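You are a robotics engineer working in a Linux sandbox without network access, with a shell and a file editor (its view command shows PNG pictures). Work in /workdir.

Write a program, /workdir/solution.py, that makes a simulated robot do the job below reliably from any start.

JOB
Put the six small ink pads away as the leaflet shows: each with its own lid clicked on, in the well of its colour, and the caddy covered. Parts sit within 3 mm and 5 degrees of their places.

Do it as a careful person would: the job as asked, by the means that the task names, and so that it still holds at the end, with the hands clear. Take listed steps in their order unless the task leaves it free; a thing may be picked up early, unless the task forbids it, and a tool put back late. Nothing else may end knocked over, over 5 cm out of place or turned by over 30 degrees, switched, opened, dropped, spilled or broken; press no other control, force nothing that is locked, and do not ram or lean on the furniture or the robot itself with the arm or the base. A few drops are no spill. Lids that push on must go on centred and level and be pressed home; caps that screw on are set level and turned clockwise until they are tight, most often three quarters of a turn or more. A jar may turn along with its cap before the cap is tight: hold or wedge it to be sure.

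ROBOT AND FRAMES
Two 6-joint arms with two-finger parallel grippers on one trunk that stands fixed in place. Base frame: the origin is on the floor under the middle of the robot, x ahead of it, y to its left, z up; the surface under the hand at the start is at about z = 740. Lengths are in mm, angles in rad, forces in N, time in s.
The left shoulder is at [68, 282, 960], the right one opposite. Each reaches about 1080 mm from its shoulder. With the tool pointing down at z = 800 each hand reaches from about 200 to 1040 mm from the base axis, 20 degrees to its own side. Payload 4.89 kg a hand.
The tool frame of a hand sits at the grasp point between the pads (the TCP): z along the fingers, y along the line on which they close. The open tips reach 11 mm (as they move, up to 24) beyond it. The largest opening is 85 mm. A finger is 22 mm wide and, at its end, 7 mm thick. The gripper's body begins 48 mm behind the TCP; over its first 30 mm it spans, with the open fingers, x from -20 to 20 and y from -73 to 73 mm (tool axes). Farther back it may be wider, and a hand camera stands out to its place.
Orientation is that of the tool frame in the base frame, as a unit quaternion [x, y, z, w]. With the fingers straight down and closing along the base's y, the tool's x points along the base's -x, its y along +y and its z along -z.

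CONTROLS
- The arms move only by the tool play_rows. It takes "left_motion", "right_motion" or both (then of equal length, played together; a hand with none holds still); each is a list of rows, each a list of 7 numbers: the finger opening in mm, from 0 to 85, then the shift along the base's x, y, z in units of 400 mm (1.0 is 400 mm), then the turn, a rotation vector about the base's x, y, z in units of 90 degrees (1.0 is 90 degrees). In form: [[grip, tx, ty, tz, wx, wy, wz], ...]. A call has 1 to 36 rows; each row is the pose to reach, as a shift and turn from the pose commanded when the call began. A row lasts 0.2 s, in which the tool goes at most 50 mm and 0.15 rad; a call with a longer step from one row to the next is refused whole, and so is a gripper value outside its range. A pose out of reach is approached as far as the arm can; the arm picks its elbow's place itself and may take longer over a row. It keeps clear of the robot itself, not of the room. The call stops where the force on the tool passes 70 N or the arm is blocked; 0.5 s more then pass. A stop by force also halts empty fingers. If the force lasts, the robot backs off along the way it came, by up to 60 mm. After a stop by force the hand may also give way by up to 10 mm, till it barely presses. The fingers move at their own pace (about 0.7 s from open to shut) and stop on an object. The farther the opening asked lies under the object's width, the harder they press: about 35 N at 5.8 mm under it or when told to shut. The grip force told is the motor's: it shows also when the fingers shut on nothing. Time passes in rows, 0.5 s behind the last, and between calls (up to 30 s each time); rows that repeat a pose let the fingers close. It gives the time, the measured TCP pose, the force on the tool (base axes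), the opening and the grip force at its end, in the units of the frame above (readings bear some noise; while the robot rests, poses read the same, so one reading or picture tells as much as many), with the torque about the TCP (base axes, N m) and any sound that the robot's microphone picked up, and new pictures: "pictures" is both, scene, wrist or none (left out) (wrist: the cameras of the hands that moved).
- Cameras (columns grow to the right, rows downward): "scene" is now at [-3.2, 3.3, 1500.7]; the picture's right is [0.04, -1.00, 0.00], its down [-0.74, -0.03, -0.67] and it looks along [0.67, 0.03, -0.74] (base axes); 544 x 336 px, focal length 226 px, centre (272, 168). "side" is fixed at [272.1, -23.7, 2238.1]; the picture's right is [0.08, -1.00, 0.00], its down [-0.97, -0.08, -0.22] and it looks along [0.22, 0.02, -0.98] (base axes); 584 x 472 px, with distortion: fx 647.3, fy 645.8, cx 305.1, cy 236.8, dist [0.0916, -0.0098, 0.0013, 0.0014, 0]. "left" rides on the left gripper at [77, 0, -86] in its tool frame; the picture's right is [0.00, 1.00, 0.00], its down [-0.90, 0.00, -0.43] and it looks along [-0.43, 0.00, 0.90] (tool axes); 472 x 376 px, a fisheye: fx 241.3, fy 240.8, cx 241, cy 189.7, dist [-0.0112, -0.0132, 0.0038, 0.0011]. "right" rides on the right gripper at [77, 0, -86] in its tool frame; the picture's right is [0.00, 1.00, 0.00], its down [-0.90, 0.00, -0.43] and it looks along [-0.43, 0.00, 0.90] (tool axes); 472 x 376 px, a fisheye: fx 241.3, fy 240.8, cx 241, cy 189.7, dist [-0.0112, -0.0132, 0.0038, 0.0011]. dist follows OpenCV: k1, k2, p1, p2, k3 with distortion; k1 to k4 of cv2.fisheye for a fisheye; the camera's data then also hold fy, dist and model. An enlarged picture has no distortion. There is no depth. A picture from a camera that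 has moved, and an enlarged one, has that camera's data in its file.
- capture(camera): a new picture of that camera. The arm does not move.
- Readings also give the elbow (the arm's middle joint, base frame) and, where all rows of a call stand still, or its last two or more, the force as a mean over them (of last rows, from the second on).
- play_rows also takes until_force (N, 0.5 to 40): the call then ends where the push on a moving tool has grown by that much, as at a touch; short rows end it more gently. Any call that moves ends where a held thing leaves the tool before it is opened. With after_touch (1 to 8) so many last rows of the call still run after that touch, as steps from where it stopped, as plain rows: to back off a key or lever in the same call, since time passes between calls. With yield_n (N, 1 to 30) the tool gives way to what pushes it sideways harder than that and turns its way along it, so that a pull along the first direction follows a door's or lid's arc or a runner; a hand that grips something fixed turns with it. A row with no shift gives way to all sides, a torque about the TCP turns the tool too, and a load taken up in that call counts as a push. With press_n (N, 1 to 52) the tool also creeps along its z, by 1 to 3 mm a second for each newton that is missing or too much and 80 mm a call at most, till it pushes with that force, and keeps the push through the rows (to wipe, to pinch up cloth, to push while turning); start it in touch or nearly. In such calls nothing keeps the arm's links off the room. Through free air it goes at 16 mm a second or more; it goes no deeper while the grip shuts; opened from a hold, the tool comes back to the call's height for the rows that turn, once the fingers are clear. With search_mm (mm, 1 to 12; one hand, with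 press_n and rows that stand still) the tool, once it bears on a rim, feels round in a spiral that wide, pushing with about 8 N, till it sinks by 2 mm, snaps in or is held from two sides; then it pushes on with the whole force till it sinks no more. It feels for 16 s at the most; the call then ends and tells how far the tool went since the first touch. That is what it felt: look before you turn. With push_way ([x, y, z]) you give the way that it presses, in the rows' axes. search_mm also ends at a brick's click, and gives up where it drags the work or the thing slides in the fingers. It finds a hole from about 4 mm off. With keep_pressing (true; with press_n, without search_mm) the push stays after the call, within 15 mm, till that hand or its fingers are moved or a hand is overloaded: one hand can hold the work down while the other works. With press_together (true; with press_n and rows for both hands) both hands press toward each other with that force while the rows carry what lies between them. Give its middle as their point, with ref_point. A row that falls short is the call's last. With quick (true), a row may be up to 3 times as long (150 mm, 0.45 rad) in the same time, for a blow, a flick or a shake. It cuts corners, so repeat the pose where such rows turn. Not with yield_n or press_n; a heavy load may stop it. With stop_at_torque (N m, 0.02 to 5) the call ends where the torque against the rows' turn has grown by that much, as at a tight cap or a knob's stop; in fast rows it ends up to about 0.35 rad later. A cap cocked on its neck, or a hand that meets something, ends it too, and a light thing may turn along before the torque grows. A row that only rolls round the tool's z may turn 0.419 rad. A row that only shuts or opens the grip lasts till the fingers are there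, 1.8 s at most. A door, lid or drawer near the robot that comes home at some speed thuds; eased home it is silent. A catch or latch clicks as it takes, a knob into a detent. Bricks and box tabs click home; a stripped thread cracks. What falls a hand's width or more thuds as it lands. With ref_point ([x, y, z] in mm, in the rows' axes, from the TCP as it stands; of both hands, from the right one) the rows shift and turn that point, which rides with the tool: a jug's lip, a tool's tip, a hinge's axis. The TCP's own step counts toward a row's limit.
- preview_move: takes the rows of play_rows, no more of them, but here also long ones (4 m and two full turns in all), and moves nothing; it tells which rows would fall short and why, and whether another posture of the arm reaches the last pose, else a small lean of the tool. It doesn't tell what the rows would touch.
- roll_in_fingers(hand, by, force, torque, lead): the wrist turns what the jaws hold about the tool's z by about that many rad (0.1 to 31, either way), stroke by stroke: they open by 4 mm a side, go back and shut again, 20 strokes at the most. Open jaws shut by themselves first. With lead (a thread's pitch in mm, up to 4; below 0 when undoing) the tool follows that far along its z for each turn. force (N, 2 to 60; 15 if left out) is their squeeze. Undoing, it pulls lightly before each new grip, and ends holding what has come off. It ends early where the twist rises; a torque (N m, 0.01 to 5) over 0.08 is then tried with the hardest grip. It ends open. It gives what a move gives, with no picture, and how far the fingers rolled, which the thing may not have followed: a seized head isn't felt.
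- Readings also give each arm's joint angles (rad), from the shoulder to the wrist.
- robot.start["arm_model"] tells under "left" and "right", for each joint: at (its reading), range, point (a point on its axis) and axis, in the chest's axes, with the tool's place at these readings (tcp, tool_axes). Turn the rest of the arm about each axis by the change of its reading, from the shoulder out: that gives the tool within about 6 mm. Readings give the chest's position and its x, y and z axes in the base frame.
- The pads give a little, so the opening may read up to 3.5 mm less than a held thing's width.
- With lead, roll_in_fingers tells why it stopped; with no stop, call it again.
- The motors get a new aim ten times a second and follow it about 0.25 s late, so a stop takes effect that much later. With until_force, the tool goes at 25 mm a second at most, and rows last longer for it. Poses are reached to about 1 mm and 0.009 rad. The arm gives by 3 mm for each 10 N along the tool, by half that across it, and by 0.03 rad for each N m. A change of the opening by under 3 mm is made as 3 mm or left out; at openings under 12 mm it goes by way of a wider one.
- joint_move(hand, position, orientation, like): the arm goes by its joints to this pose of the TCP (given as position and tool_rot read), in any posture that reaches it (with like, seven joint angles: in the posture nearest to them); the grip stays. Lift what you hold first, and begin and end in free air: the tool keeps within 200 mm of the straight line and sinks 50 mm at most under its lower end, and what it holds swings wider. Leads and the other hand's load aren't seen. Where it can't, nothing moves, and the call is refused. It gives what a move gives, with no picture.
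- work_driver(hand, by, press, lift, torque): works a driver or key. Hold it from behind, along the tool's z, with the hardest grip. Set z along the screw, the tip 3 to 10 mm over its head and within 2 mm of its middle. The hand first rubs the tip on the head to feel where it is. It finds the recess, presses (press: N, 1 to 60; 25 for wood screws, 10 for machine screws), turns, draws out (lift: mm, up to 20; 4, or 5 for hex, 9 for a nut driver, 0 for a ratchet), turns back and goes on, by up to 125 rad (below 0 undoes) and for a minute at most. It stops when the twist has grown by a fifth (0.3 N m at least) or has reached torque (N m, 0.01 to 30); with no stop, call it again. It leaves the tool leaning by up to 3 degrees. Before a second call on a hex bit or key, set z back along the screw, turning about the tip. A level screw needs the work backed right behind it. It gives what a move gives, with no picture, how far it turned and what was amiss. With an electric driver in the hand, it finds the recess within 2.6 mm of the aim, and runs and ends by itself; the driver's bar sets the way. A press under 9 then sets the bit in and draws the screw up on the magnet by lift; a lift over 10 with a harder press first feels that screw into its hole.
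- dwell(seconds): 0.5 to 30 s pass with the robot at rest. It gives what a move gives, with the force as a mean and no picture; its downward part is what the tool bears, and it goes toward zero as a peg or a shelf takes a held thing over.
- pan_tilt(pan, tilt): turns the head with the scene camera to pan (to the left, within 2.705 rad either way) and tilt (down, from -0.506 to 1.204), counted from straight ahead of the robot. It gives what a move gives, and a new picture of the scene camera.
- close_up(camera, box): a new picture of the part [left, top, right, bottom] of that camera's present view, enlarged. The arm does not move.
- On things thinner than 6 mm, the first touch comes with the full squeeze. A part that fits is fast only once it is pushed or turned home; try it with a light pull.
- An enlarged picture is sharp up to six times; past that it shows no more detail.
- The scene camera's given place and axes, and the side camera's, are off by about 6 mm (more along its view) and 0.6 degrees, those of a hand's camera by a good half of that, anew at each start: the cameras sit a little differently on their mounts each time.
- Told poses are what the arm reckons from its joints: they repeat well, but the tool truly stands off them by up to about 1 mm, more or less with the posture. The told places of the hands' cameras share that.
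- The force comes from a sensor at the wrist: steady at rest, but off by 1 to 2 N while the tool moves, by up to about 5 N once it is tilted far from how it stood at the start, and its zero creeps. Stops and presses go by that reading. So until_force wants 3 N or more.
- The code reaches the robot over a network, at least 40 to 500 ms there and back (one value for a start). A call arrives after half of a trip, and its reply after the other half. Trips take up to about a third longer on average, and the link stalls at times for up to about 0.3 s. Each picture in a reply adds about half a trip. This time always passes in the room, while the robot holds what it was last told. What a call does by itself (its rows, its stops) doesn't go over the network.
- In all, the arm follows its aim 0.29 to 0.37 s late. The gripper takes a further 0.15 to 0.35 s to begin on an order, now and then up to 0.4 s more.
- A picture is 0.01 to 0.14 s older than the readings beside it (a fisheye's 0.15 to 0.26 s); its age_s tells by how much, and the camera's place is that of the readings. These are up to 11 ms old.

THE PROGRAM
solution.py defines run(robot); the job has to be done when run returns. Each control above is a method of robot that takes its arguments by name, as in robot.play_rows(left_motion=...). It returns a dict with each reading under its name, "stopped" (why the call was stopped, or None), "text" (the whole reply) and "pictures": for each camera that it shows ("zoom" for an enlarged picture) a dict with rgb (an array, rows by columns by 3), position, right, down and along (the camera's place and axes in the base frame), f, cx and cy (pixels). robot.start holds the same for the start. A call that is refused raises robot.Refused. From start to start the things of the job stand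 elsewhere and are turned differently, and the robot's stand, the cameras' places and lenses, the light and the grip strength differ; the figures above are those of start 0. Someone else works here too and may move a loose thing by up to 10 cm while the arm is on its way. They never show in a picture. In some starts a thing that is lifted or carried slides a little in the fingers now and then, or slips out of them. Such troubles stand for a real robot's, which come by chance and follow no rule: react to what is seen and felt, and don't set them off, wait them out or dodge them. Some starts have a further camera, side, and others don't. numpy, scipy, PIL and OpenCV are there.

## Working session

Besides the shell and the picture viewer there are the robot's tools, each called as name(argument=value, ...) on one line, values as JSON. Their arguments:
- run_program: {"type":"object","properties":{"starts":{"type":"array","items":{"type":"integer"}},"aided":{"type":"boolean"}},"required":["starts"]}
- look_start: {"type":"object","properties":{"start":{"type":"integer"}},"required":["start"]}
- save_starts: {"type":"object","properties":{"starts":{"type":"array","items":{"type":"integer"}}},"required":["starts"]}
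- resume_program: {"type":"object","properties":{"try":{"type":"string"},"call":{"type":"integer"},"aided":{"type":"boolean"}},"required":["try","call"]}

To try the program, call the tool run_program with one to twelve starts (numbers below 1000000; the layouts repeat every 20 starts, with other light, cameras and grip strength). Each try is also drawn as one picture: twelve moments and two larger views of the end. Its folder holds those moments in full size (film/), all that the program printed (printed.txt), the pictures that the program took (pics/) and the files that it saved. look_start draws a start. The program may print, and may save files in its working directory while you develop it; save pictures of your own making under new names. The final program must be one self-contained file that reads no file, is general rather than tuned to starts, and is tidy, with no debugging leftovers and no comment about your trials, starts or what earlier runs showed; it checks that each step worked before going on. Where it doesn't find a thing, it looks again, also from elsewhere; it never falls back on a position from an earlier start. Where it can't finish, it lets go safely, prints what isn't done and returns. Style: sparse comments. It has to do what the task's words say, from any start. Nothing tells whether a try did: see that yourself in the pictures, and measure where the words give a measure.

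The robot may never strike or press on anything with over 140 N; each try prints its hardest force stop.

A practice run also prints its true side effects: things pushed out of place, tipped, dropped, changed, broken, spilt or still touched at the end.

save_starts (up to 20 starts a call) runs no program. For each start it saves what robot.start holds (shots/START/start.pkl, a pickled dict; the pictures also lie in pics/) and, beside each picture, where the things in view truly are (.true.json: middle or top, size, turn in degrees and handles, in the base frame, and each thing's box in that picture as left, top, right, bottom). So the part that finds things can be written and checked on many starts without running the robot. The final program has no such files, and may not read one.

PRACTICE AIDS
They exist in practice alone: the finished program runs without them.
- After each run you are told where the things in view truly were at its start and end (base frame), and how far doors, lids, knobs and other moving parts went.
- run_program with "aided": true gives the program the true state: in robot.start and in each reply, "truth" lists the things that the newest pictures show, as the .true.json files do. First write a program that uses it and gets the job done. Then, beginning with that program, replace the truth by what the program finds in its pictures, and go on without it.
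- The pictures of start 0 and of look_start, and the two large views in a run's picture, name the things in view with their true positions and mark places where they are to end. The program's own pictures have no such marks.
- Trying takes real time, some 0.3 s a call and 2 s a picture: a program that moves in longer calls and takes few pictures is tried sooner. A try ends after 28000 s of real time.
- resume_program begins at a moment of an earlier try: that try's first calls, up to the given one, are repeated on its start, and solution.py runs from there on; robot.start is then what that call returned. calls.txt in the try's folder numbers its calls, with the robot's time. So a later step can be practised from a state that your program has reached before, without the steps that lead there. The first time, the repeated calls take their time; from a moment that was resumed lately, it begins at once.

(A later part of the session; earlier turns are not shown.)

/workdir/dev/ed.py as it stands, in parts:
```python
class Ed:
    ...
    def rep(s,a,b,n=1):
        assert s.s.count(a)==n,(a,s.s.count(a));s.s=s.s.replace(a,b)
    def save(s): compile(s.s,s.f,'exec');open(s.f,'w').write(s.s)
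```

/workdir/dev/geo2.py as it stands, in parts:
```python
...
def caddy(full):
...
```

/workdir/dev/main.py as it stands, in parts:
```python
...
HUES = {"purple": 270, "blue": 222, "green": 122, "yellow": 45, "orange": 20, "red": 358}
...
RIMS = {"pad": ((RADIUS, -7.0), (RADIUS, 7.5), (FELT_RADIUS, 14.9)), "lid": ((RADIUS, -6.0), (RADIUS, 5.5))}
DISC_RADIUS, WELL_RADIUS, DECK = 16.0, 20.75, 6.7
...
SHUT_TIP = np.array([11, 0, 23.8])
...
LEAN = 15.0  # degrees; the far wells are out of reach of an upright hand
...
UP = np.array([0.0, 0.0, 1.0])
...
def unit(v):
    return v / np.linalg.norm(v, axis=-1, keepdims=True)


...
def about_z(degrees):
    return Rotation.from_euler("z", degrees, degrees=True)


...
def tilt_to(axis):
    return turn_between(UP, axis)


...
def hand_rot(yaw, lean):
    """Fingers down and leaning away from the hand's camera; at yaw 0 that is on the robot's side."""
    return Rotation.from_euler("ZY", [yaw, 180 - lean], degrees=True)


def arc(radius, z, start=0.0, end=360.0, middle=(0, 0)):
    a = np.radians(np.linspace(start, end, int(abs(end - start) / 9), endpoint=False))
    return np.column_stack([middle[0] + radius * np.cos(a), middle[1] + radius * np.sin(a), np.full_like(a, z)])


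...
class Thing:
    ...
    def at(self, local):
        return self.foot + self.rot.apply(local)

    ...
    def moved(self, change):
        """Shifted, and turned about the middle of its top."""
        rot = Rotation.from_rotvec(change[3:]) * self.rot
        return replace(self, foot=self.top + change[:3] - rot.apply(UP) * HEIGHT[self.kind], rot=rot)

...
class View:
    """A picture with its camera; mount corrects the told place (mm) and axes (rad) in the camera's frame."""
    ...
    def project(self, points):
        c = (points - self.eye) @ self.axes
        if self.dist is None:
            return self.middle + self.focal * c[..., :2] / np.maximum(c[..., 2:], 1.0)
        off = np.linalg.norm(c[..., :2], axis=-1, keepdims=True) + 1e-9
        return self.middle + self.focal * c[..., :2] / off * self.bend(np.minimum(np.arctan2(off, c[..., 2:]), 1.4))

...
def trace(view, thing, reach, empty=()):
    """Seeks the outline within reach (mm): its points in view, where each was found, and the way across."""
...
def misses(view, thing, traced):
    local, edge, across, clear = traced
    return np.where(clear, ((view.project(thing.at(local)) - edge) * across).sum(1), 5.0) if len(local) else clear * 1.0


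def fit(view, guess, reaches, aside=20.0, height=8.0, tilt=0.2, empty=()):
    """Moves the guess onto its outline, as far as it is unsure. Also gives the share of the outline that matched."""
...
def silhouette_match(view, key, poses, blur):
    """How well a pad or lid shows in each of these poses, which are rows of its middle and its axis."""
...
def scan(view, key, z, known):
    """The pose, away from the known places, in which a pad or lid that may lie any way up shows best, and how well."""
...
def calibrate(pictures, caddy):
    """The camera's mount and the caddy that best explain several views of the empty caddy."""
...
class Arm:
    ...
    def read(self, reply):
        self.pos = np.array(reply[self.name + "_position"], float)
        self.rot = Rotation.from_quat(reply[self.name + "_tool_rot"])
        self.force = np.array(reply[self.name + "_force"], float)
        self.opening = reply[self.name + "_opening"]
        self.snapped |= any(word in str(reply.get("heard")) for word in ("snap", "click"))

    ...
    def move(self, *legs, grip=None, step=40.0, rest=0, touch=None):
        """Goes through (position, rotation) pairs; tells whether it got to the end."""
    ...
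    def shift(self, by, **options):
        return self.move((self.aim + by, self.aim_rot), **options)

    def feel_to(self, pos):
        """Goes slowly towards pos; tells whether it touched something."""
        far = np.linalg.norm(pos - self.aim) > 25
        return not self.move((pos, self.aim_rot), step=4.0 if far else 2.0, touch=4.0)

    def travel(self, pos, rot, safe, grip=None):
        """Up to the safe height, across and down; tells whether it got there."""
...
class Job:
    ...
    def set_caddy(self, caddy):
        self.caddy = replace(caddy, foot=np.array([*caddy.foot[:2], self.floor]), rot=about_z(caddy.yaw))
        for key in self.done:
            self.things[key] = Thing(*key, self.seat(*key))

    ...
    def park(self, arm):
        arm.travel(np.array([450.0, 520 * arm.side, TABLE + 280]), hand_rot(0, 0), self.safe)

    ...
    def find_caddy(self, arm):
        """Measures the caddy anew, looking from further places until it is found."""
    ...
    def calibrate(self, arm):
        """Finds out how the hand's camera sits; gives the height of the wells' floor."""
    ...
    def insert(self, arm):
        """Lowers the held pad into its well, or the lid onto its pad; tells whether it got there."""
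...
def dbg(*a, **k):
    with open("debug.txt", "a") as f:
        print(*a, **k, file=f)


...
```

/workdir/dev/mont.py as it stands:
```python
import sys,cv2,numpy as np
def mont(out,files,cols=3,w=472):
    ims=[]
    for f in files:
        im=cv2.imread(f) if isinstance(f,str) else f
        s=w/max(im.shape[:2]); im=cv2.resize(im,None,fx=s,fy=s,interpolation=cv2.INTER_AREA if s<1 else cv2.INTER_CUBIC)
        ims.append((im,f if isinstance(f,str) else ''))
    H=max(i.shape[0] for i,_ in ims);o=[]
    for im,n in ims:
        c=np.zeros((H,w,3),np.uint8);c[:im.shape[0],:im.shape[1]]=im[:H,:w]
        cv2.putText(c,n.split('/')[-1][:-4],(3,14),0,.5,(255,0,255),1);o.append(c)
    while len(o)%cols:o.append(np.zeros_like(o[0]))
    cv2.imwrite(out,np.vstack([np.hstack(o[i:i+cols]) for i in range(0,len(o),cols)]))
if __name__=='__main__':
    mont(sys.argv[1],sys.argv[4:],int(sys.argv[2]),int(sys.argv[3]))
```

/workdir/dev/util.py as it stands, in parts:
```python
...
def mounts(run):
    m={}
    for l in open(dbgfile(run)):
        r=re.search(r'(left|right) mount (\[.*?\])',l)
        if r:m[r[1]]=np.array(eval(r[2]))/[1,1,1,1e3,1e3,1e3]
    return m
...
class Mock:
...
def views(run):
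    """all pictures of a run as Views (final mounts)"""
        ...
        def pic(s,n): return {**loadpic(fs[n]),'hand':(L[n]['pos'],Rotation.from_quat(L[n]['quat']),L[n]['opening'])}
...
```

View /tmp/a.png

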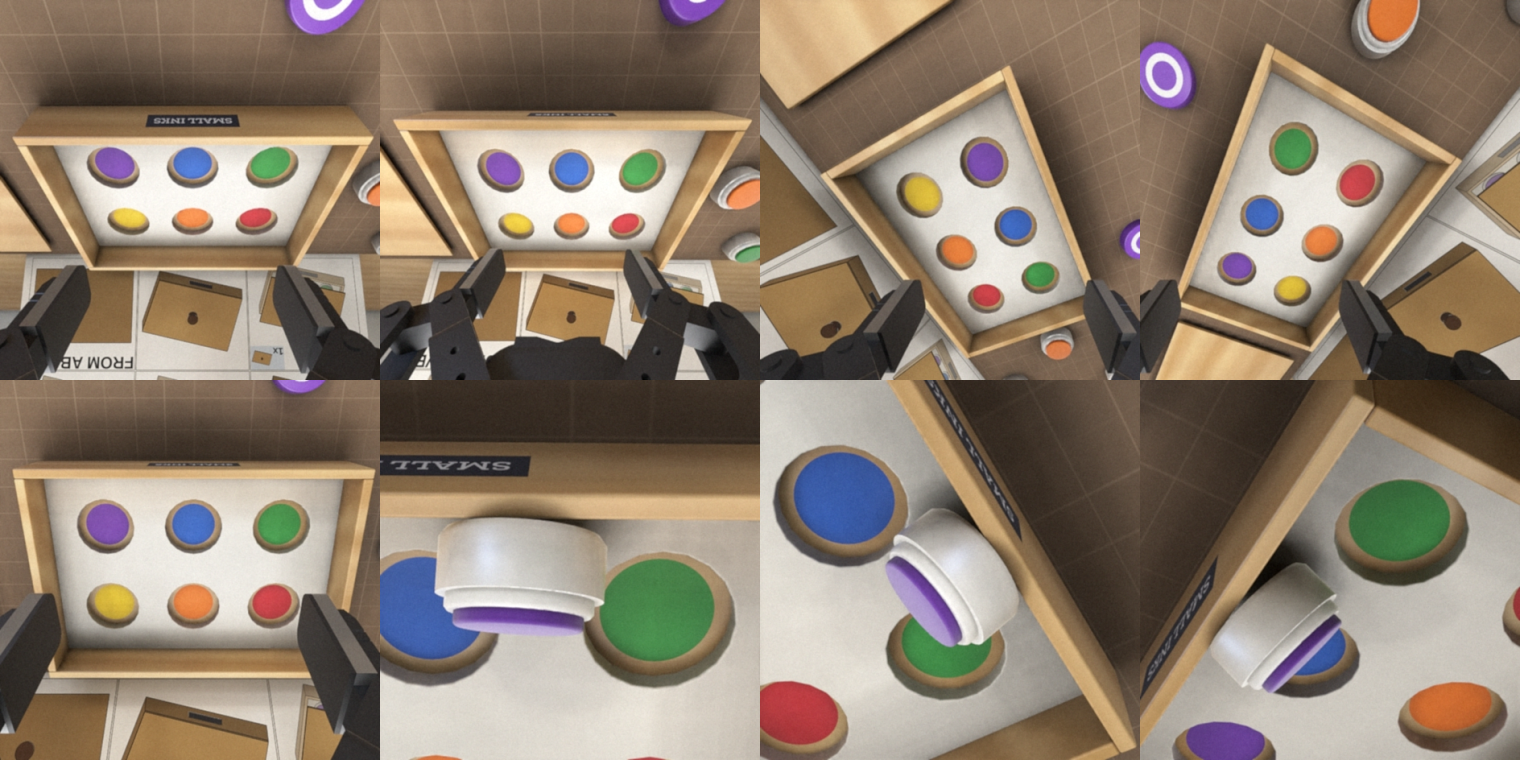

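```bash
cd /workdir && cat > /tmp/t1.py <<'P'
import sys; sys.path.insert(0,'/workdir/dev')
from util import *
from scipy.optimize import minimize
V=views('runs/022_start49');key=('pad','purple')
vs=[V[i] for i in (49,50,51)]
f=lambda p,b:-np.mean([silhouette_match(v,key,np.array([p]),b)[0] for v in vs])
p=np.array([706,30,781,1,0,0.])
for b in (4,2,1,.6):
    r=minimize(f,p,args=(b,),method='Nelder-Mead',options=dict(initial_simplex=np.vstack([p,p+np.diag([b,b,b,.05*b,.05*b,.05*b])])));p=r.x
    print(b,p,-r.fun,[silhouette_match(v,key,np.array([p]),b)[0].round(2) for v in vs])
ims=[]
for v in vs:
    im=cv2.resize(v.rgb[:,:,::-1],None,fx=1,fy=1);ax=unit(p[3:])
    for r,h in RIMS['pad']:
        for u in v.project(p[:3]+tilt_to(ax).apply(arc(r,h))): cv2.circle(im,tuple(u.astype(int)),1,(0,0,255),-1)
    ims.append(im)
mont('/tmp/a.png',ims,3,480)
print(scan(V[48],key,764,[]))
P
python /tmp/t1.py
cat > dev/evcal.py <<'P'
import sys; sys.path.insert(0,'/workdir/dev')
from util import *
from multiprocessing import Pool
def cal(pictures, caddy, height):
    slack = np.array([8, 8, 8, 0.01, 0.01, 0.01, 20, 20, height, 0.01, 0.01, 0.2])
    x = np.zeros(12)
    for reach in (7, 5, 3, 2, 0.9, 0.9):
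        traces = [trace(View(picture, x[:6]), caddy.moved(x[6:]), reach, HUES) for picture in pictures]
        def all_misses(x):
            return np.concatenate([misses(View(picture, x[:6]), caddy.moved(x[6:]), traced) for picture, traced in zip(pictures, traces)])
        x = least_squares(lambda x: np.r_[all_misses(x), x / slack], x, x_scale=slack, loss="cauchy", f_scale=0.4 * reach, max_nfev=15).x
    return x[:6], caddy.moved(x[6:])
def f(R):
    V=views(R);txt=open(R+'/debug.txt').read();M=mounts(R);C={}
    for m in re.finditer(r'\[(\d+)\](left|right) mount .* caddy \[(.*?)\] (\S+) share',txt):
        C[m[2]]=int(m[1]),np.array(m[3].split(),float),float(m[4])
    floor=np.mean([c[1][2] for c in C.values()]);out=f'{R[5:]} floor {floor:.1f}'
    for arm,(n,foot,yaw) in C.items():
        mount,c=cal([V.pic(i) for i in range(n-4,n+1)],Thing('caddy','',np.r_[foot[:2],floor],about_z(yaw)),1e-3)
        e=[]
        for m in re.finditer(r'\[(\d+)\]\s+saw (\w+) (pad|lid) at \[(.*?)\] tilt (\S+)',txt):
            i=int(m[1]);ft=np.array(m[4].split(),float)
            if V.log[i]['arm']!=arm or ft[2]>751 or float(m[5])>3 or abs(ft[2]-744)>9: continue
            zs=[]
            for mm in (M[arm],mount):
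                v=View(V.pic(i),mm);t=fit(v,Thing(m[3],m[2],ft),(3,1.5,.8,.5),tilt=1e-4)[0];zs.append(t.foot[2])
            g=min((740,748),key=lambda z:abs(z-np.mean(zs)));e.append(np.array(zs)-g)
        out+=f' | {arm} {foot[2]} n{len(e)} '+(f'{np.mean(e,0)}' if e else '')
    return out
with Pool(2) as p:
    for l in p.map(f,sorted(sum((glob.glob(a) for a in sys.argv[1:]),[]))): print(l)
P
python dev/evcal.py 'runs/019*' 'runs/020*' 'runs/022*'
```

```text
4 [709.06  27.72 779.37   1.15  -0.06   0.14] 0.39834117889404297 [np.float32(0.46), np.float32(0.45), np.float32(0.29)]
2 [709.15  27.86 778.84   1.15  -0.05   0.17] 0.4439266622066498 [np.float32(0.51), np.float32(0.5), np.float32(0.33)]
1 [709.48  27.86 778.71   1.15  -0.05   0.18] 0.3879677355289459 [np.float32(0.47), np.float32(0.44), np.float32(0.24)]
0.6 [710.    27.79 778.63   1.17  -0.04   0.16] 0.3695012331008911 [np.float32(0.42), np.float32(0.44), np.float32(0.24)]
(array([896.62, 115.85, 764.  ]), np.float32(0.44755203))
019_start0 floor 754.0 | left 754.1 n8 [ 0.06 -0.03] | right 754.0 n4 [-0.87 -0.85]
019_start10 floor 755.1 | left 755.0 n8 [0.74 0.85] | right 755.2 n4 [0.58 0.53]
019_start11 floor 753.5 | left 753.4 n12 [-0.77 -0.69] | right 753.5 n0 
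019_start12 floor 754.0 | left 754.0 n10 [-0.31 -0.33] | right 753.9 n0 
019_start18 floor 754.7 | left 754.2 n7 [0.05 0.44] | right 755.1 n6 [0.49 0.04]
019_start9 floor 753.7 | left 753.9 n7 [-0.23 -0.41] | right 753.5 n5 [-1.04 -0.83]
020_start33 floor 753.8 | left 753.6 n6 [-0.35 -0.17] | right 753.9 n7 [-0.63 -0.81]
020_start34 floor 754.5 | left 754.4 n7 [0.39 0.49] | right 754.6 n4 [-0.08 -0.14]
020_start35 floor 753.7 | left 753.0 n10 [-0.98 -0.31] | right 754.4 n2 [-0.12 -0.81]
020_start36 floor 753.6 | left 752.5 n8 [-1.51 -0.44] | right 754.8 n4 [ 0.42 -0.64]
020_start37 floor 754.0 | left 753.7 n4 [-0.52 -0.21] | right 754.3 n6 [ 0.07 -0.23]
020_start39 floor 754.3 | left 754.5 n7 [0.3  0.13] | right 754.1 n5 [-0.76 -0.54]
022_start42 floor 754.3 | left 754.0 n8 [0.23 0.29] | right 754.6 n6 [-0.05 -0.17]
022_start47 floor 754.5 | left 754.5 n19 [0.05 0.  ] | right 754.4 n0 
022_start49 floor 753.3 | left 751.6 n8 [-2.34 -0.68] | right 755.0 n7 [ 0.68 -1.04]
022_start58 floor 753.7 | left 753.1 n6 [-0.87 -0.36] | right 754.2 n9 [-0.17 -0.74]
```

View /tmp/a.png

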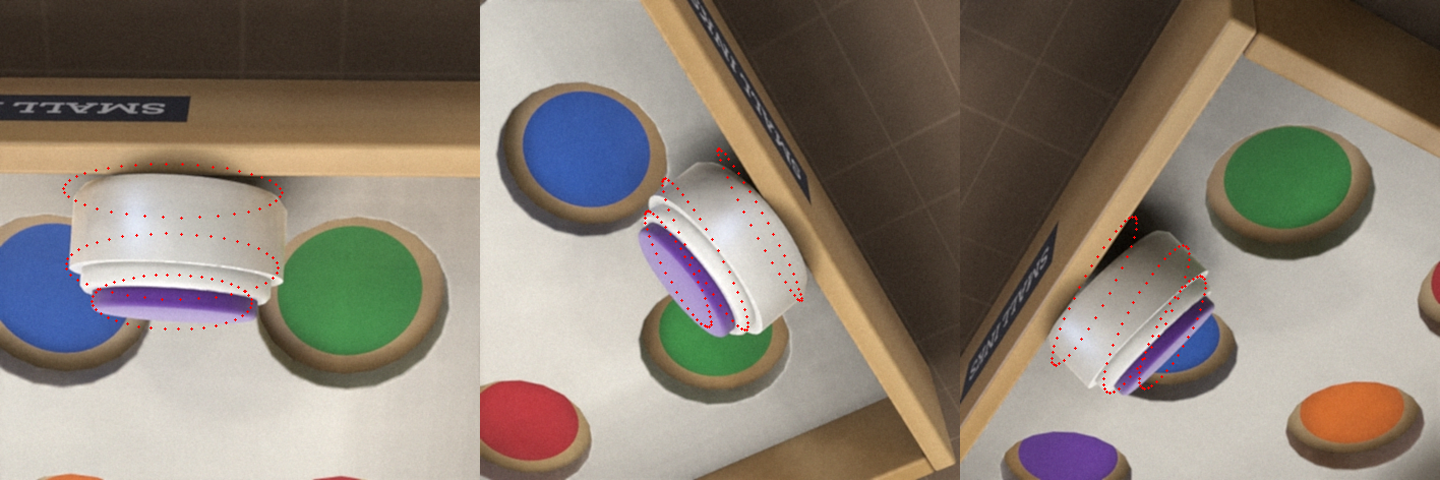

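```bash
cd /workdir && cat dev/ed.py && python - <<'P'
import sys; sys.path.insert(0,'dev')
from ed import Ed
e=Ed()
e.rep('''def calibrate(pictures, caddy):
    """The camera's mount and the caddy that best explain several views of the empty caddy."""
    slack = np.array([8, 8, 8, 0.01, 0.01, 0.01, 20, 20, 10, 0.01, 0.01, 0.2])''','''def calibrate(pictures, caddy, height=10.0):
    """The camera's mount and the caddy that best explain several views of the empty caddy."""
    slack = np.array([8, 8, 8, 0.01, 0.01, 0.01, 20, 20, height, 0.01, 0.01, 0.2])''')
e.rep('''        """Finds out how the hand's camera sits; gives the height of the wells' floor."""''','''        """Finds out how the hand's camera sits; gives the pictures and the caddy as they show it."""''')
e.rep('''                return caddy.foot[2]
''','''                return pictures, caddy
''')
e.rep('''        self.floor = np.mean([self.calibrate(arm) for arm in self.arms])
        self.set_caddy(self.caddy)
''','''        surveys = [self.calibrate(arm) for arm in self.arms]
        self.floor = np.mean([caddy.foot[2] for _, caddy in surveys])
        for arm, (pictures, caddy) in zip(self.arms, surveys):
            self.set_caddy(caddy)
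            arm.mount = calibrate(pictures, self.caddy, height=1e-3)[0]
            dbg(f"final {arm.name} mount {np.round(arm.mount * [1, 1, 1, 1e3, 1e3, 1e3], 2).tolist()}")
''')
e.save()
P
cat > /tmp/t1.py <<'P'
import sys; sys.path.insert(0,'/workdir/dev')
from util import *
from scipy.optimize import minimize
V=views('runs/022_start49');key=('pad','purple')
mount,c,sh=calibrate([V.pic(i) for i in range(1,6)],Thing('caddy','',np.array([770.1,0,753.3]),about_z(-.3)),1e-3);print(mount,c.foot,sh,[V.log[i]['arm'] for i in (49,50,51)])
vs=[View(V.pic(i),mount) for i in (49,50,51)]
f=lambda p,b:-np.mean([silhouette_match(v,key,np.array([p]),b)[0] for v in vs])
p=np.array([706,30,781,1,0,0.])
for b in (4,2,1,.6):
    r=minimize(f,p,args=(b,),method='Nelder-Mead',options=dict(initial_simplex=np.vstack([p,p+np.diag([b,b,b,.05*b,.05*b,.05*b])])));p=r.x
    print(b,p,-r.fun,[silhouette_match(v,key,np.array([p]),b)[0].round(2) for v in vs])
for v in vs:
    q=p.copy()
    for b in (3,2,1,.6):
        r=minimize(lambda p:-silhouette_match(v,key,np.array([p]),b)[0],q,method='Nelder-Mead',options=dict(initial_simplex=np.vstack([q,q+np.diag([b,b,b,.05*b,.05*b,.05*b])])));q=r.x
    print(q,r.fun)
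print(re.findall(r'\[(\d+)\]\s+fallen (.*)',open('runs/022_start49/debug.txt').read()))
ims=[]
for i in (49,50,51,162,163,164):
    v=View(V.pic(i),mount)
    im=cv2.resize(v.rgb[:,:,::-1],None,fx=1,fy=1);ax=unit(p[3:])
    for r,h in RIMS['pad']:
        for u in v.project(p[:3]+tilt_to(ax).apply(arc(r,h))): cv2.circle(im,tuple(u.astype(int)),1,(0,0,255),-1)
    ims.append(im)
mont('/tmp/a.png',ims,3,400)
P
python /tmp/t1.py
```

```text
class Ed:
    def __init__(s,f='/workdir/dev/main.py'): s.f=f;s.s=open(f).read()
    def swap(s,a,b,new):
        assert s.s.count(a)==1,(a,s.s.count(a));i=s.s.index(a);j=s.s.index(b,i+1);s.s=s.s[:i]+new+s.s[j:]
    def rep(s,a,b,n=1):
        assert s.s.count(a)==n,(a,s.s.count(a));s.s=s.s.replace(a,b)
    def save(s): compile(s.s,s.f,'exec');open(s.f,'w').write(s.s)
[ 5.22  2.49  0.54  0.   -0.    0.  ] [770.09   0.07 753.3 ] 0.6142857142857143 ['left', 'left', 'left']
4 [712.89  25.63 778.08   0.92   0.02   0.36] 0.43965306878089905 [np.float32(0.53), np.float32(0.51), np.float32(0.28)]
2 [712.66  27.02 779.84   0.88  -0.05   0.37] 0.48849496245384216 [np.float32(0.55), np.float32(0.52), np.float32(0.39)]
1 [712.41  28.   780.9    0.85  -0.09   0.43] 0.49834850430488586 [np.float32(0.49), np.float32(0.54), np.float32(0.47)]
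0.6 [712.14  28.7  781.04   0.8   -0.07   0.45] 0.508758544921875 [np.float32(0.51), np.float32(0.61), np.float32(0.4)]
[712.4   28.2  779.76   0.97  -0.05   0.67] -0.6300190687179565
[713.03  28.53 781.02   0.94   0.05   0.62] -0.589267373085022
[712.13  28.43 781.21   0.82   0.03   0.55] -0.44950032234191895
[('51', 'purple pad [713.7  29.  775.5] axis [-0.84 -0.04 -0.54] match 0.45'), ('59', 'purple pad [737.7 -63.2 764. ] axis [-0.46  0.26 -0.85] match 0.25'), ('164', 'purple pad [714.9  28.4 780.2] axis [-0.85 -0.05 -0.52] match 0.46'), ('217', 'blue lid [723.  -63.2 768.1] axis [ 0.04 -0.04 -1.  ] match 0.74')]
```

View /tmp/a.png

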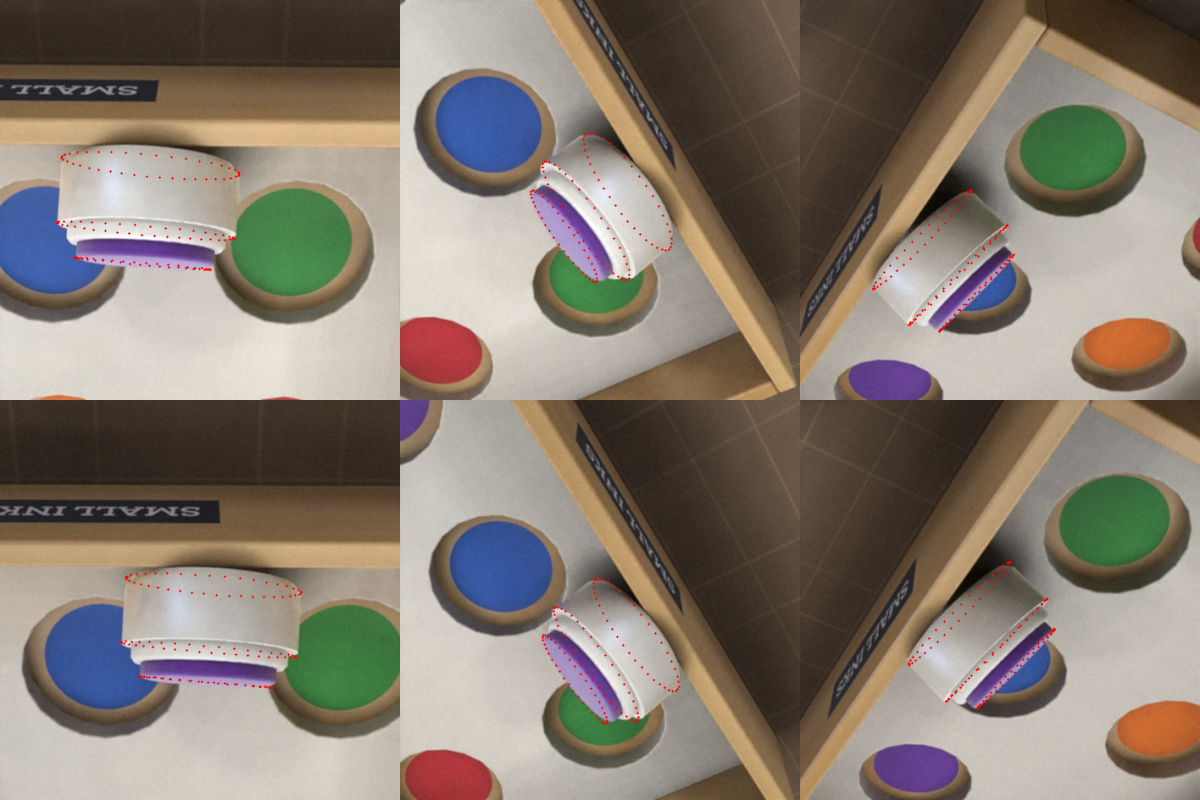

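```bash
cd /workdir && cat > dev/exp_floor.py <<'P'

def work(self):
    self.park(self.arms[1])
    self.find_caddy(self.arms[0])
    for arm in self.arms:
        _, caddy = self.calibrate(arm)
        zs = []
        for off in ([0, 0, 0], [0, 32, 0]):
            p = caddy.foot + off
            p[2] = 754 + DECK
            if off[1] == 0: p = caddy.at([0, -32, 0]); p[2] = 754 + DECK
            rot = hand_rot(0, LEAN)
            pos = p - rot.apply(SHUT_TIP)
            arm.travel(pos + 60 * UP, rot, self.safe, grip=0)
            arm.move((pos + 8 * UP, rot), rest=4)
            arm.feel_to(pos - 8 * UP)
            zs.append(round(float(arm.pos[2] - pos[2]), 2)); zs.append(round(float(arm.force[2]), 1))
            arm.shift(70 * UP)
        print(arm.name, "vision", round(caddy.foot[2] - 754, 2), "touch", zs)
Job.work = work
P
cat dev/main.py dev/exp_floor.py > solution.py
```

```text
(no output)
```

run_program(starts=[49,36,35,10], aided=true)

```text
start 49: the program ran to its end; ended at 72 s after 42 calls; force stops 0; side effects: none; picture: runs/023_start49/film.png
truly, at the start (base frame, mm): ink caddy middle [770.0, 0.0, 768.0], turned -90.0 degrees; small ink pad middle [746.0, 357.0, 759.0], turned -23.0 degrees; small ink pad middle [755.0, 164.0, 759.0], turned 129.0 degrees; small ink pad middle [820.0, 415.0, 759.0], turned 114.0 degrees; small ink pad middle [841.0, 226.0, 759.0], turned 97.0 degrees; small ink pad middle [695.0, 261.0, 759.0], turned 52.0 degrees; small ink pad middle [646.0, 415.0, 759.0], turned -55.0 degrees; caddy cover middle [780.0, -275.0, 764.0], turned -90.0 degrees; small ink lid middle [621.0, -167.0, 754.0], turned -131.0 degrees; small ink lid middle [548.0, -120.0, 754.0], turned 100.0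 degrees; small ink lid middle [529.0, -341.0, 751.0], turned 144.0 degrees; small ink lid middle [478.0, 29.0, 746.0], turned 15.0 degrees; small ink lid middle [633.0, -356.0, 754.0], turned 134.0 degrees; small ink lid middle [627.0, 68.0, 754.0], turned 38.0 degrees; brown project board middle [710.0, 0.0, 744.0], turned -90.0 degrees
truly, at the end (base frame, mm): ink caddy middle [770.0, 0.0, 768.0], turned -90.0 degrees; small ink pad middle [746.0, 357.0, 759.0], turned -23.0 degrees; small ink pad middle [755.0, 164.0, 759.0], turned 129.0 degrees; small ink pad middle [820.0, 415.0, 759.0], turned 114.0 degrees; small ink pad middle [841.0, 226.0, 759.0], turned 97.0 degrees; small ink pad middle [695.0, 261.0, 759.0], turned 51.0 degrees; small ink pad middle [646.0, 415.0, 759.0], turned -55.0 degrees; caddy cover middle [780.0, -275.0, 764.0], turned -90.0 degrees; small ink lid middle [621.0, -167.0, 754.0], turned -132.0 degrees; small ink lid middle [548.0, -120.0, 754.0], turned 100.0 degrees; small ink lid middle [529.0, -341.0, 751.0], turned 144.0 degrees; small ink lid middle [478.0, 29.0, 746.0], turned 15.0 degrees; small ink lid middle [633.0, -356.0, 754.0], turned 134.0 degrees; small ink lid middle [627.0, 68.0, 754.0], turned 38.0 degrees; folded teal t-shirt middle [645.0, -582.0, 771.0], turned -89.0 degrees; folded teal t-shirt middle [648.0, -578.0, 750.0], turned -91.0 degrees
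left vision -0.19 touch [0.26, 1.3, 0.36, 1.0]
right vision 1.27 touch [1.36, 1.1, 1.66, 1.0]
Not done: purple pad, blue pad, green pad, yellow pad, orange pad, red pad, purple lid, blue lid, green lid, yellow lid, orange lid, red lid, cover

start 36: the program ran to its end; ended at 79 s after 42 calls; force stops 0; side effects: none; picture: runs/023_start36/film.png
truly, at the start (base frame, mm): ink caddy middle [770.0, 100.0, 768.0], turned -90.0 degrees; small ink pad middle [725.0, 411.0, 759.0], turned -37.0 degrees; small ink pad middle [714.0, 278.0, 759.0], turned -5.0 degrees; small ink pad middle [863.0, 387.0, 759.0], turned 155.0 degrees; small ink pad middle [787.0, 286.0, 759.0], turned 118.0 degrees; small ink pad middle [864.0, 473.0, 759.0], turned -151.0 degrees; small ink pad middle [556.0, 174.0, 759.0], turned 12.0 degrees; caddy cover middle [780.0, -175.0, 764.0], turned -90.0 degrees; small ink lid middle [623.0, -250.0, 754.0], turned 155.0 degrees; small ink lid middle [526.0, 375.0, 751.0], turned -53.0 degrees; small ink lid middle [594.0, -163.0, 754.0], turned 35.0 degrees; small ink lid middle [639.0, 233.0, 754.0], turned 99.0 degrees; small ink lid middle [448.0, -49.0, 746.0], turned 22.0 degrees; small ink lid middle [540.0, -292.0, 754.0], turned 82.0 degrees; brown project board middle [710.0, 100.0, 744.0], turned -90.0 degrees
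truly, at the end (base frame, mm): ink caddy middle [770.0, 100.0, 768.0], turned -90.0 degrees; small ink pad middle [725.0, 411.0, 759.0], turned -37.0 degrees; small ink pad middle [714.0, 278.0, 759.0], turned -5.0 degrees; small ink pad middle [863.0, 387.0, 759.0], turned 155.0 degrees; small ink pad middle [787.0, 286.0, 759.0], turned 118.0 degrees; small ink pad middle [864.0, 473.0, 759.0], turned -150.0 degrees; small ink pad middle [556.0, 174.0, 759.0], turned 12.0 degrees; caddy cover middle [780.0, -175.0, 764.0], turned -90.0 degrees; small ink lid middle [623.0, -250.0, 754.0], turned 156.0 degrees; small ink lid middle [526.0, 375.0, 751.0], turned -53.0 degrees; small ink lid middle [594.0, -163.0, 754.0], turned 35.0 degrees; small ink lid middle [639.0, 233.0, 754.0], turned 99.0 degrees; small ink lid middle [448.0, -49.0, 746.0], turned 22.0 degrees; small ink lid middle [540.0, -292.0, 754.0], turned 82.0 degrees; folded teal t-shirt middle [645.0, -482.0, 771.0], turned -89.0 degrees; folded teal t-shirt middle [648.0, -478.0, 750.0], turned -91.0 degrees
left vision -0.95 touch [-0.74, -0.2, -0.64, 0.0]
right vision -0.05 touch [0.46, 1.5, 0.76, 1.6]
Not done: purple pad, blue pad, green pad, yellow pad, orange pad, red pad, purple lid, blue lid, green lid, yellow lid, orange lid, red lid, cover

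start 35: the program ran to its end; ended at 85 s after 42 calls; force stops 0; side effects: none; picture: runs/023_start35/film.png
truly, at the start (base frame, mm): ink caddy middle [873.0, 54.0, 768.0], turned -91.0 degrees; small ink pad middle [846.0, 375.0, 759.0], turned 109.0 degrees; small ink pad middle [803.0, 274.0, 759.0], turned -90.0 degrees; small ink pad middle [798.0, 473.0, 759.0], turned 162.0 degrees; small ink pad middle [893.0, 223.0, 759.0], turned 106.0 degrees; small ink pad middle [862.0, 479.0, 759.0], turned -75.0 degrees; small ink pad middle [736.0, 289.0, 759.0], turned 85.0 degrees; caddy cover middle [880.0, -221.0, 764.0], turned -91.0 degrees; small ink lid middle [660.0, -217.0, 754.0], turned -91.0 degrees; small ink lid middle [732.0, 369.0, 754.0], turned 174.0 degrees; small ink lid middle [754.0, -101.0, 754.0], turned 123.0 degrees; small ink lid middle [635.0, 36.0, 752.0], turned 50.0 degrees; small ink lid middle [648.0, -297.0, 754.0], turned -103.0 degrees; small ink lid middle [634.0, -91.0, 752.0], turned -2.0 degrees; brown project board middle [813.0, 54.0, 744.0], turned -91.0 degrees
truly, at the end (base frame, mm): ink caddy middle [873.0, 54.0, 768.0], turned -91.0 degrees; small ink pad middle [846.0, 375.0, 759.0], turned 109.0 degrees; small ink pad middle [803.0, 274.0, 759.0], turned -90.0 degrees; small ink pad middle [798.0, 473.0, 759.0], turned 162.0 degrees; small ink pad middle [893.0, 223.0, 759.0], turned 106.0 degrees; small ink pad middle [862.0, 479.0, 759.0], turned -75.0 degrees; small ink pad middle [736.0, 289.0, 759.0], turned 85.0 degrees; caddy cover middle [880.0, -221.0, 764.0], turned -91.0 degrees; small ink lid middle [660.0, -217.0, 754.0], turned -91.0 degrees; small ink lid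 middle [732.0, 369.0, 754.0], turned 174.0 degrees; small ink lid middle [754.0, -101.0, 754.0], turned 123.0 degrees; small ink lid middle [635.0, 36.0, 752.0], turned 50.0 degrees; small ink lid middle [648.0, -297.0, 754.0], turned -103.0 degrees; small ink lid middle [634.0, -91.0, 752.0], turned -2.0 degrees; folded teal t-shirt middle [745.0, -532.0, 771.0], turned -89.0 degrees; folded teal t-shirt middle [748.0, -528.0, 750.0], turned -91.0 degrees
left vision -1.08 touch [-0.44, 0.5, -0.34, 0.6]
right vision 0.13 touch [0.16, 1.0, -0.04, 0.7]
Not done: purple pad, blue pad, green pad, yellow pad, orange pad, red pad, purple lid, blue lid, green lid, yellow lid, orange lid, red lid, cover

start 10: the program ran to its end; ended at 91 s after 54 calls; force stops 0; side effects: none; picture: runs/023_start10/film.png
truly, at the start (base frame, mm): ink caddy middle [877.0, 16.0, 768.0], turned -91.0 degrees; small ink pad middle [923.0, 303.0, 759.0], turned -180.0 degrees; small ink pad middle [920.0, 224.0, 759.0], turned -113.0 degrees; small ink pad middle [777.0, 280.0, 759.0], turned 130.0 degrees; small ink pad middle [840.0, 169.0, 759.0], turned 123.0 degrees; small ink pad middle [843.0, 380.0, 759.0], turned 154.0 degrees; small ink pad middle [675.0, 273.0, 759.0], turned 57.0 degrees; caddy cover middle [910.0, -316.0, 764.0], turned 164.0 degrees; small ink lid middle [666.0, -188.0, 754.0], turned -125.0 degrees; small ink lid middle [551.0, 5.0, 746.0], turned 60.0 degrees; small ink lid middle [589.0, -118.0, 746.0], turned -28.0 degrees; small ink lid middle [576.0, 119.0, 746.0], turned -39.0 degrees; small ink lid middle [731.0, -354.0, 754.0], turned -70.0 degrees; small ink lid middle [733.0, -176.0, 754.0], turned 117.0 degrees
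truly, at the end (base frame, mm): ink caddy middle [805.0, -30.0, 768.0], turned -92.0 degrees; small ink pad middle [923.0, 303.0, 759.0], turned -180.0 degrees; small ink pad middle [920.0, 224.0, 759.0], turned -113.0 degrees; small ink pad middle [777.0, 280.0, 759.0], turned 130.0 degrees; small ink pad middle [840.0, 169.0, 759.0], turned 123.0 degrees; small ink pad middle [843.0, 380.0, 759.0], turned 154.0 degrees; small ink pad middle [675.0, 273.0, 759.0], turned 57.0 degrees; caddy cover middle [910.0, -316.0, 764.0], turned 164.0 degrees; small ink lid middle [666.0, -188.0, 754.0], turned -125.0 degrees; small ink lid middle [551.0, 5.0, 746.0], turned 60.0 degrees; small ink lid middle [589.0, -118.0, 746.0], turned -28.0 degrees; small ink lid middle [576.0, 119.0, 746.0], turned -39.0 degrees; small ink lid middle [731.0, -354.0, 754.0], turned -70.0 degrees; small ink lid middle [733.0, -176.0, 754.0], turned 117.0 degrees; folded teal t-shirt middle [745.0, -582.0, 771.0], turned -89.0 degrees; folded teal t-shirt middle [748.0, -578.0, 750.0], turned -91.0 degrees
left vision 0.48 touch [0.56, 0.9, 0.36, 1.2]
right vision 1.39 touch [1.06, 0.9, 1.16, 1.6]
Not done: purple pad, blue pad, green pad, yellow pad, orange pad, red pad, purple lid, blue lid, green lid, yellow lid, orange lid, red lid, cover
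```

```bash
cd /workdir && for s in 49 36 35 10; do grep -h "mount" runs/0{19,20,22,23}_start$s/debug.txt 2>/dev/null | sed 's/\[[0-9]*\] *//g' | cut -c1-130; echo; done; python - <<'P'
import sys; sys.path.insert(0,'/workdir/dev')
from util import *
for R in ('runs/022_start49','runs/023_start49'):
    V=views(R)
    for i in range(1,6): print(V.log[i]['pos'],Rotation.from_quat(V.log[i]['quat']).as_euler('ZYX',degrees=True),V.log[i]['drift'], V.pic(i)['position'])
P
```

```text
   left mount [5.1, 0.95, 2.01, -1.71, -2.6, 2.57] caddy [770.1   0.  751.6] -0.3 share 0.87
   right mount [5.3, 0.84, -2.43, -2.78, -6.93, -2.62] caddy [769.9   0.2 755. ] 0.1 share 0.91
   left mount [5.31, 4.13, 0.06, 7.74, -3.47, 0.27] caddy [770.   -0.  753.8] -0.3 share 0.88
   right mount [5.19, 1.32, -2.45, -1.16, -5.04, -2.45] caddy [770.    0.4 755.3] 0.0 share 0.91

   left mount [2.41, -2.62, 1.44, -5.21, 1.53, 5.57] caddy [769.5 100.4 752.5] 0.2 share 0.88
   right mount [1.76, 1.75, 0.22, -5.41, -2.05, -0.01] caddy [769.9 100.1 754.8] 0.0 share 0.89
   left mount [2.29, -2.32, 0.92, -4.76, 2.5, 3.21] caddy [769.2 100.5 753. ] 0.3 share 0.89
   right mount [0.77, 0.82, 0.86, -8.54, 0.76, 3.26] caddy [769.9  99.7 753.9] -0.0 share 0.90

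   left mount [-2.74, 1.31, -0.12, 2.33, 10.58, 8.19] caddy [873.1  54.2 753. ] -0.7 share 0.88
   right mount [3.0, -1.79, -2.39, 2.9, -1.44, 7.09] caddy [872.9  53.7 754.4] -0.6 share 0.91
   left mount [-2.51, 0.99, -0.13, 1.49, 9.81, 10.1] caddy [872.9  54.3 752.9] -0.8 share 0.90
   right mount [3.49, -1.85, -2.09, 2.95, -4.25, 4.36] caddy [873.   53.7 754.1] -0.6 share 0.91

   left mount [-3.26, 4.1, -2.18, 4.56, -6.69, -3.25] caddy [877.1  15.7 755. ] -0.7 share 0.89
   right mount [2.04, 2.21, 6.39, -4.13, -7.27, -7.38] caddy [877.9  16.3 755.2] -0.9 share 0.92
   left mount [-2.94, 3.42, -1.82, 2.32, -7.04, -6.22] caddy [877.   15.9 754.5] -0.6 share 0.87
   right mount [-2.68, 9.94, -7.94, -2.2, 9.85, -39.93] caddy [808.6 -31.  770.9] 0.2 share 0.15
   right mount [1.98, 2.79, 6.16, -3.07, -6.69, -9.39] caddy [805.9 -29.3 755.4] -1.7 share 0.88

[707.6  -5.  883.6] [179.75  24.96 179.95] [0. 0. 0.] [601.2  -4.7 929.1]
[767.2  -4.9 843.7] [-179.97   14.95 -179.76] [0. 0. 0.] [670.6  -4.2 906.8]
[742.5  -5.7 878.8] [-115.07    0.1  -179.94] [0. 0. 0.] [709.6 -75.5 964.8]
[742.3  -5.8 878.8] [ 115.07    0.06 -179.9 ] [0. 0. 0.] [709.8  64.2 964.9]
[727.9  -5.5 904.5] [179.89  -4.93 179.89] [0. 0. 0.] [658.5  -5.2 996.6]
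[707.6  -4.7 884. ] [179.85  24.96 179.85] [0. 0. 0.] [601.1  -4.4 929.4]
[767.2  -4.7 843.7] [-179.97   15.06 -179.76] [0. 0. 0.] [670.4  -4.2 906.5]
[742.7  -5.7 879.3] [-114.91    0.06  179.9 ] [0. 0. 0.] [710.1 -75.8 965.2]
[742.7  -5.3 878.8] [114.75   0.1  179.94] [0. 0. 0.] [710.4  64.7 964.9]
[728.   -5.4 903.9] [-179.89   -5.04 -179.89] [0. 0. 0.] [658.8  -5.  996.2]
```

```bash
cd /workdir && cat > dev/evcal2.py <<'P'
import sys; sys.path.insert(0,'/workdir/dev')
from util import *
from multiprocessing import Pool
def cal(pictures, caddy, x=None, sched=(7, 5, 3, 2, 0.9, 0.9), nfev=15, verbose=False):
    slack = np.array([8, 8, 8, 0.01, 0.01, 0.01, 20, 20, 10, 0.01, 0.01, 0.2])
    x = np.zeros(12) if x is None else x
    for reach in sched:
        traces = [trace(View(picture, x[:6]), caddy.moved(x[6:]), reach, HUES) for picture in pictures]
        def all_misses(x):
            return np.concatenate([misses(View(picture, x[:6]), caddy.moved(x[6:]), traced) for picture, traced in zip(pictures, traces)])
        r = least_squares(lambda x: np.r_[all_misses(x), x / slack], x, x_scale=slack, loss="cauchy", f_scale=0.4 * reach, max_nfev=nfev);x=r.x
        if verbose: print(reach,x[:6]*[1,1,1,1e3,1e3,1e3],caddy.moved(x[6:]).foot,x[9:11]*1e3,round(r.cost,1),r.nfev,[np.median(np.abs(misses(View(p,x[:6]),caddy.moved(x[6:]),t))).round(2) for p,t in zip(pictures,traces)])
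    return x
if __name__=='__main__':
  for R in ('runs/022_start49','runs/023_start49'):
    V=views(R);P=[V.pic(i) for i in range(1,6)];c=Thing('caddy','',np.array([770.,0,754]),about_z(-.3))
    cal(P,c,verbose=True,sched=(7,5,3,2,.9,.9,.9,.9),nfev=40);print()
    cal(P,c,x=np.r_[5.31,4.13,.06,.00774,-.00347,.0003,np.zeros(6)],verbose=True,sched=(2,.9,.9,.9),nfev=40);print()
P
python dev/evcal2.py | sed 's/np.float64//g'
```

```text
7 [ 5.1   1.83  1.43  0.47 -2.72  1.07] [770.33   0.   752.15] [-0.83 -0.64] 2742.3 8 [(0.84), (0.57), (0.53), (0.61), (0.53)]
5 [ 4.97  1.54  1.7  -0.37 -2.21  2.38] [770.25  -0.01 752.  ] [ 0.26 -1.55] 1244.2 4 [(0.44), (0.34), (0.28), (0.4), (0.25)]
3 [ 5.1   1.41  1.78 -0.54 -2.66  1.9 ] [770.19   0.02 751.88] [ 0.38 -1.18] 555.1 4 [(0.4), (0.33), (0.26), (0.34), (0.19)]
2 [ 5.16  1.22  1.86 -0.99 -2.77  1.76] [770.16   0.04 751.77] [ 0.57 -1.51] 406.7 4 [(0.43), (0.26), (0.28), (0.34), (0.18)]
0.9 [ 5.14  0.92  2.02 -1.79 -2.76  2.48] [770.13   0.02 751.58] [ 1.51 -1.81] 198.3 6 [(0.38), (0.26), (0.25), (0.28), (0.26)]
0.9 [ 5.11  0.94  2.01 -1.71 -2.62  2.53] [770.13   0.03 751.6 ] [ 1.68 -1.84] 197.8 5 [(0.26), (0.25), (0.25), (0.26), (0.14)]
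0.9 [ 5.12  0.95  1.99 -1.71 -2.67  2.44] [770.12   0.03 751.6 ] [ 1.64 -1.87] 197.9 5 [(0.26), (0.25), (0.25), (0.25), (0.14)]
0.9 [ 5.11  0.95  2.   -1.68 -2.64  2.55] [770.12   0.03 751.6 ] [ 1.68 -1.85] 198.1 5 [(0.26), (0.25), (0.25), (0.25), (0.14)]

2 [ 5.21  1.2   1.85 -1.12 -2.96  1.3 ] [770.15   0.05 751.78] [ 0.21 -1.5 ] 409.5 7 [(0.38), (0.32), (0.26), (0.31), (0.24)]
0.9 [ 5.14  0.92  2.03 -1.78 -2.75  2.34] [770.13   0.03 751.57] [ 1.52 -1.88] 197.7 6 [(0.38), (0.26), (0.25), (0.28), (0.2)]
0.9 [ 5.11  0.95  2.01 -1.68 -2.61  2.49] [770.12   0.03 751.59] [ 1.64 -1.85] 198.0 5 [(0.27), (0.25), (0.25), (0.25), (0.14)]
0.9 [ 5.12  0.94  2.   -1.73 -2.65  2.51] [770.12   0.03 751.6 ] [ 1.65 -1.89] 198.1 5 [(0.26), (0.25), (0.25), (0.25), (0.14)]

7 [ 5.21  4.74 -0.33  9.14 -3.27 -0.28] [770.23  -0.08 754.21] [-1.97  5.56] 2591.4 8 [(0.57), (0.62), (0.5), (0.53), (0.57)]
5 [ 5.08  4.58 -0.06  8.79 -2.69  0.55] [770.14  -0.06 754.08] [-1.35  5.43] 1152.1 4 [(0.25), (0.31), (0.28), (0.33), (0.26)]
3 [ 5.15  4.5  -0.03  8.67 -2.87  0.24] [770.1   -0.04 754.  ] [-1.09  5.77] 496.5 4 [(0.25), (0.32), (0.27), (0.31), (0.3)]
2 [ 5.21  4.41 -0.    8.5  -3.08  0.14] [770.06  -0.04 753.95] [-1.29  5.63] 362.3 4 [(0.24), (0.29), (0.29), (0.33), (0.34)]
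0.9 [ 5.3   4.18  0.04  7.91 -3.41  0.01] [770.04  -0.02 753.83] [-1.59  4.78] 176.0 5 [(0.27), (0.28), (0.24), (0.26), (0.27)]
0.9 [ 5.3   4.13  0.06  7.74 -3.44  0.29] [770.04  -0.03 753.81] [-1.5   4.79] 175.1 6 [(0.25), (0.27), (0.25), (0.25), (0.35)]
0.9 [ 5.3   4.16  0.04  7.83 -3.42  0.09] [770.04  -0.03 753.82] [-1.52  4.68] 175.5 5 [(0.25), (0.25), (0.25), (0.25), (0.35)]
0.9 [ 5.29  4.13  0.06  7.76 -3.41  0.3 ] [770.04  -0.03 753.81] [-1.47  4.81] 175.5 6 [(0.25), (0.26), (0.25), (0.25), (0.35)]

2 [ 5.26  4.43 -0.02  8.57 -3.24  0.01] [770.06  -0.03 753.97] [-1.35  5.5 ] 364.2 5 [(0.24), (0.31), (0.24), (0.29), (0.27)]
0.9 [ 5.29  4.17  0.03  7.84 -3.38  0.17] [770.04  -0.03 753.83] [-1.47  4.83] 175.2 6 [(0.26), (0.28), (0.24), (0.25), (0.3)]
0.9 [ 5.3   4.15  0.05  7.82 -3.44  0.2 ] [770.04  -0.03 753.82] [-1.49  4.79] 175.5 5 [(0.25), (0.25), (0.25), (0.25), (0.36)]
0.9 [ 5.3   4.15  0.05  7.8  -3.42  0.18] [770.04  -0.03 753.82] [-1.5   4.72] 175.8 4 [(0.25), (0.25), (0.25), (0.25), (0.36)]
```

```bash
cd /workdir && cat > dev/fallen_list.py <<'P'
import sys; sys.path.insert(0,'/workdir/dev')
from util import *
def events(pats):
    for R in sorted(sum((glob.glob(a) for a in pats),[])):
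        for m in re.finditer(r'\[(\d+)\]\s+fallen (\w+) (\w+) \[(.*?)\] axis \[(.*?)\] match (\S+)',open(R+'/debug.txt').read()):
            yield R,int(m[1]),(m[3],m[2]),np.array(m[4].split(),float),unit(np.array(m[5].split(),float)),float(m[6])
def overlay(v,key,mid,ax,txt,w=220):
    im=np.ascontiguousarray(v.rgb[:,:,::-1])
    for r,h in RIMS[key[0]]:
        for u in v.project(mid+tilt_to(ax).apply(arc(r,h))): cv2.circle(im,tuple(u.astype(int)),2,(255,0,255),-1)
    im=cv2.resize(im,(w,w));cv2.putText(im,txt,(2,16),0,.5,(0,0,0),3);cv2.putText(im,txt,(2,16),0,.5,(255,255,255),1);return im
if __name__=='__main__':
    E=list(events(sys.argv[1:]));print(len(E));ims=[];seen=[]
    for R,n,key,mid,ax,m in E:
        if any(r==R and k==key and np.linalg.norm(p-mid)<4 for r,k,p in seen): continue
        seen.append((R,key,mid));ims.append(overlay(views(R)[n-2],key,mid,ax,f'{R[-2:]}#{n} {key[1][:3]} {key[0]} {m:.2f}',190))
    print(len(ims));mont('/tmp/a.png',ims[:56],8,190)
P
python dev/fallen_list.py 'runs/022*'
```

```text
39
27
```

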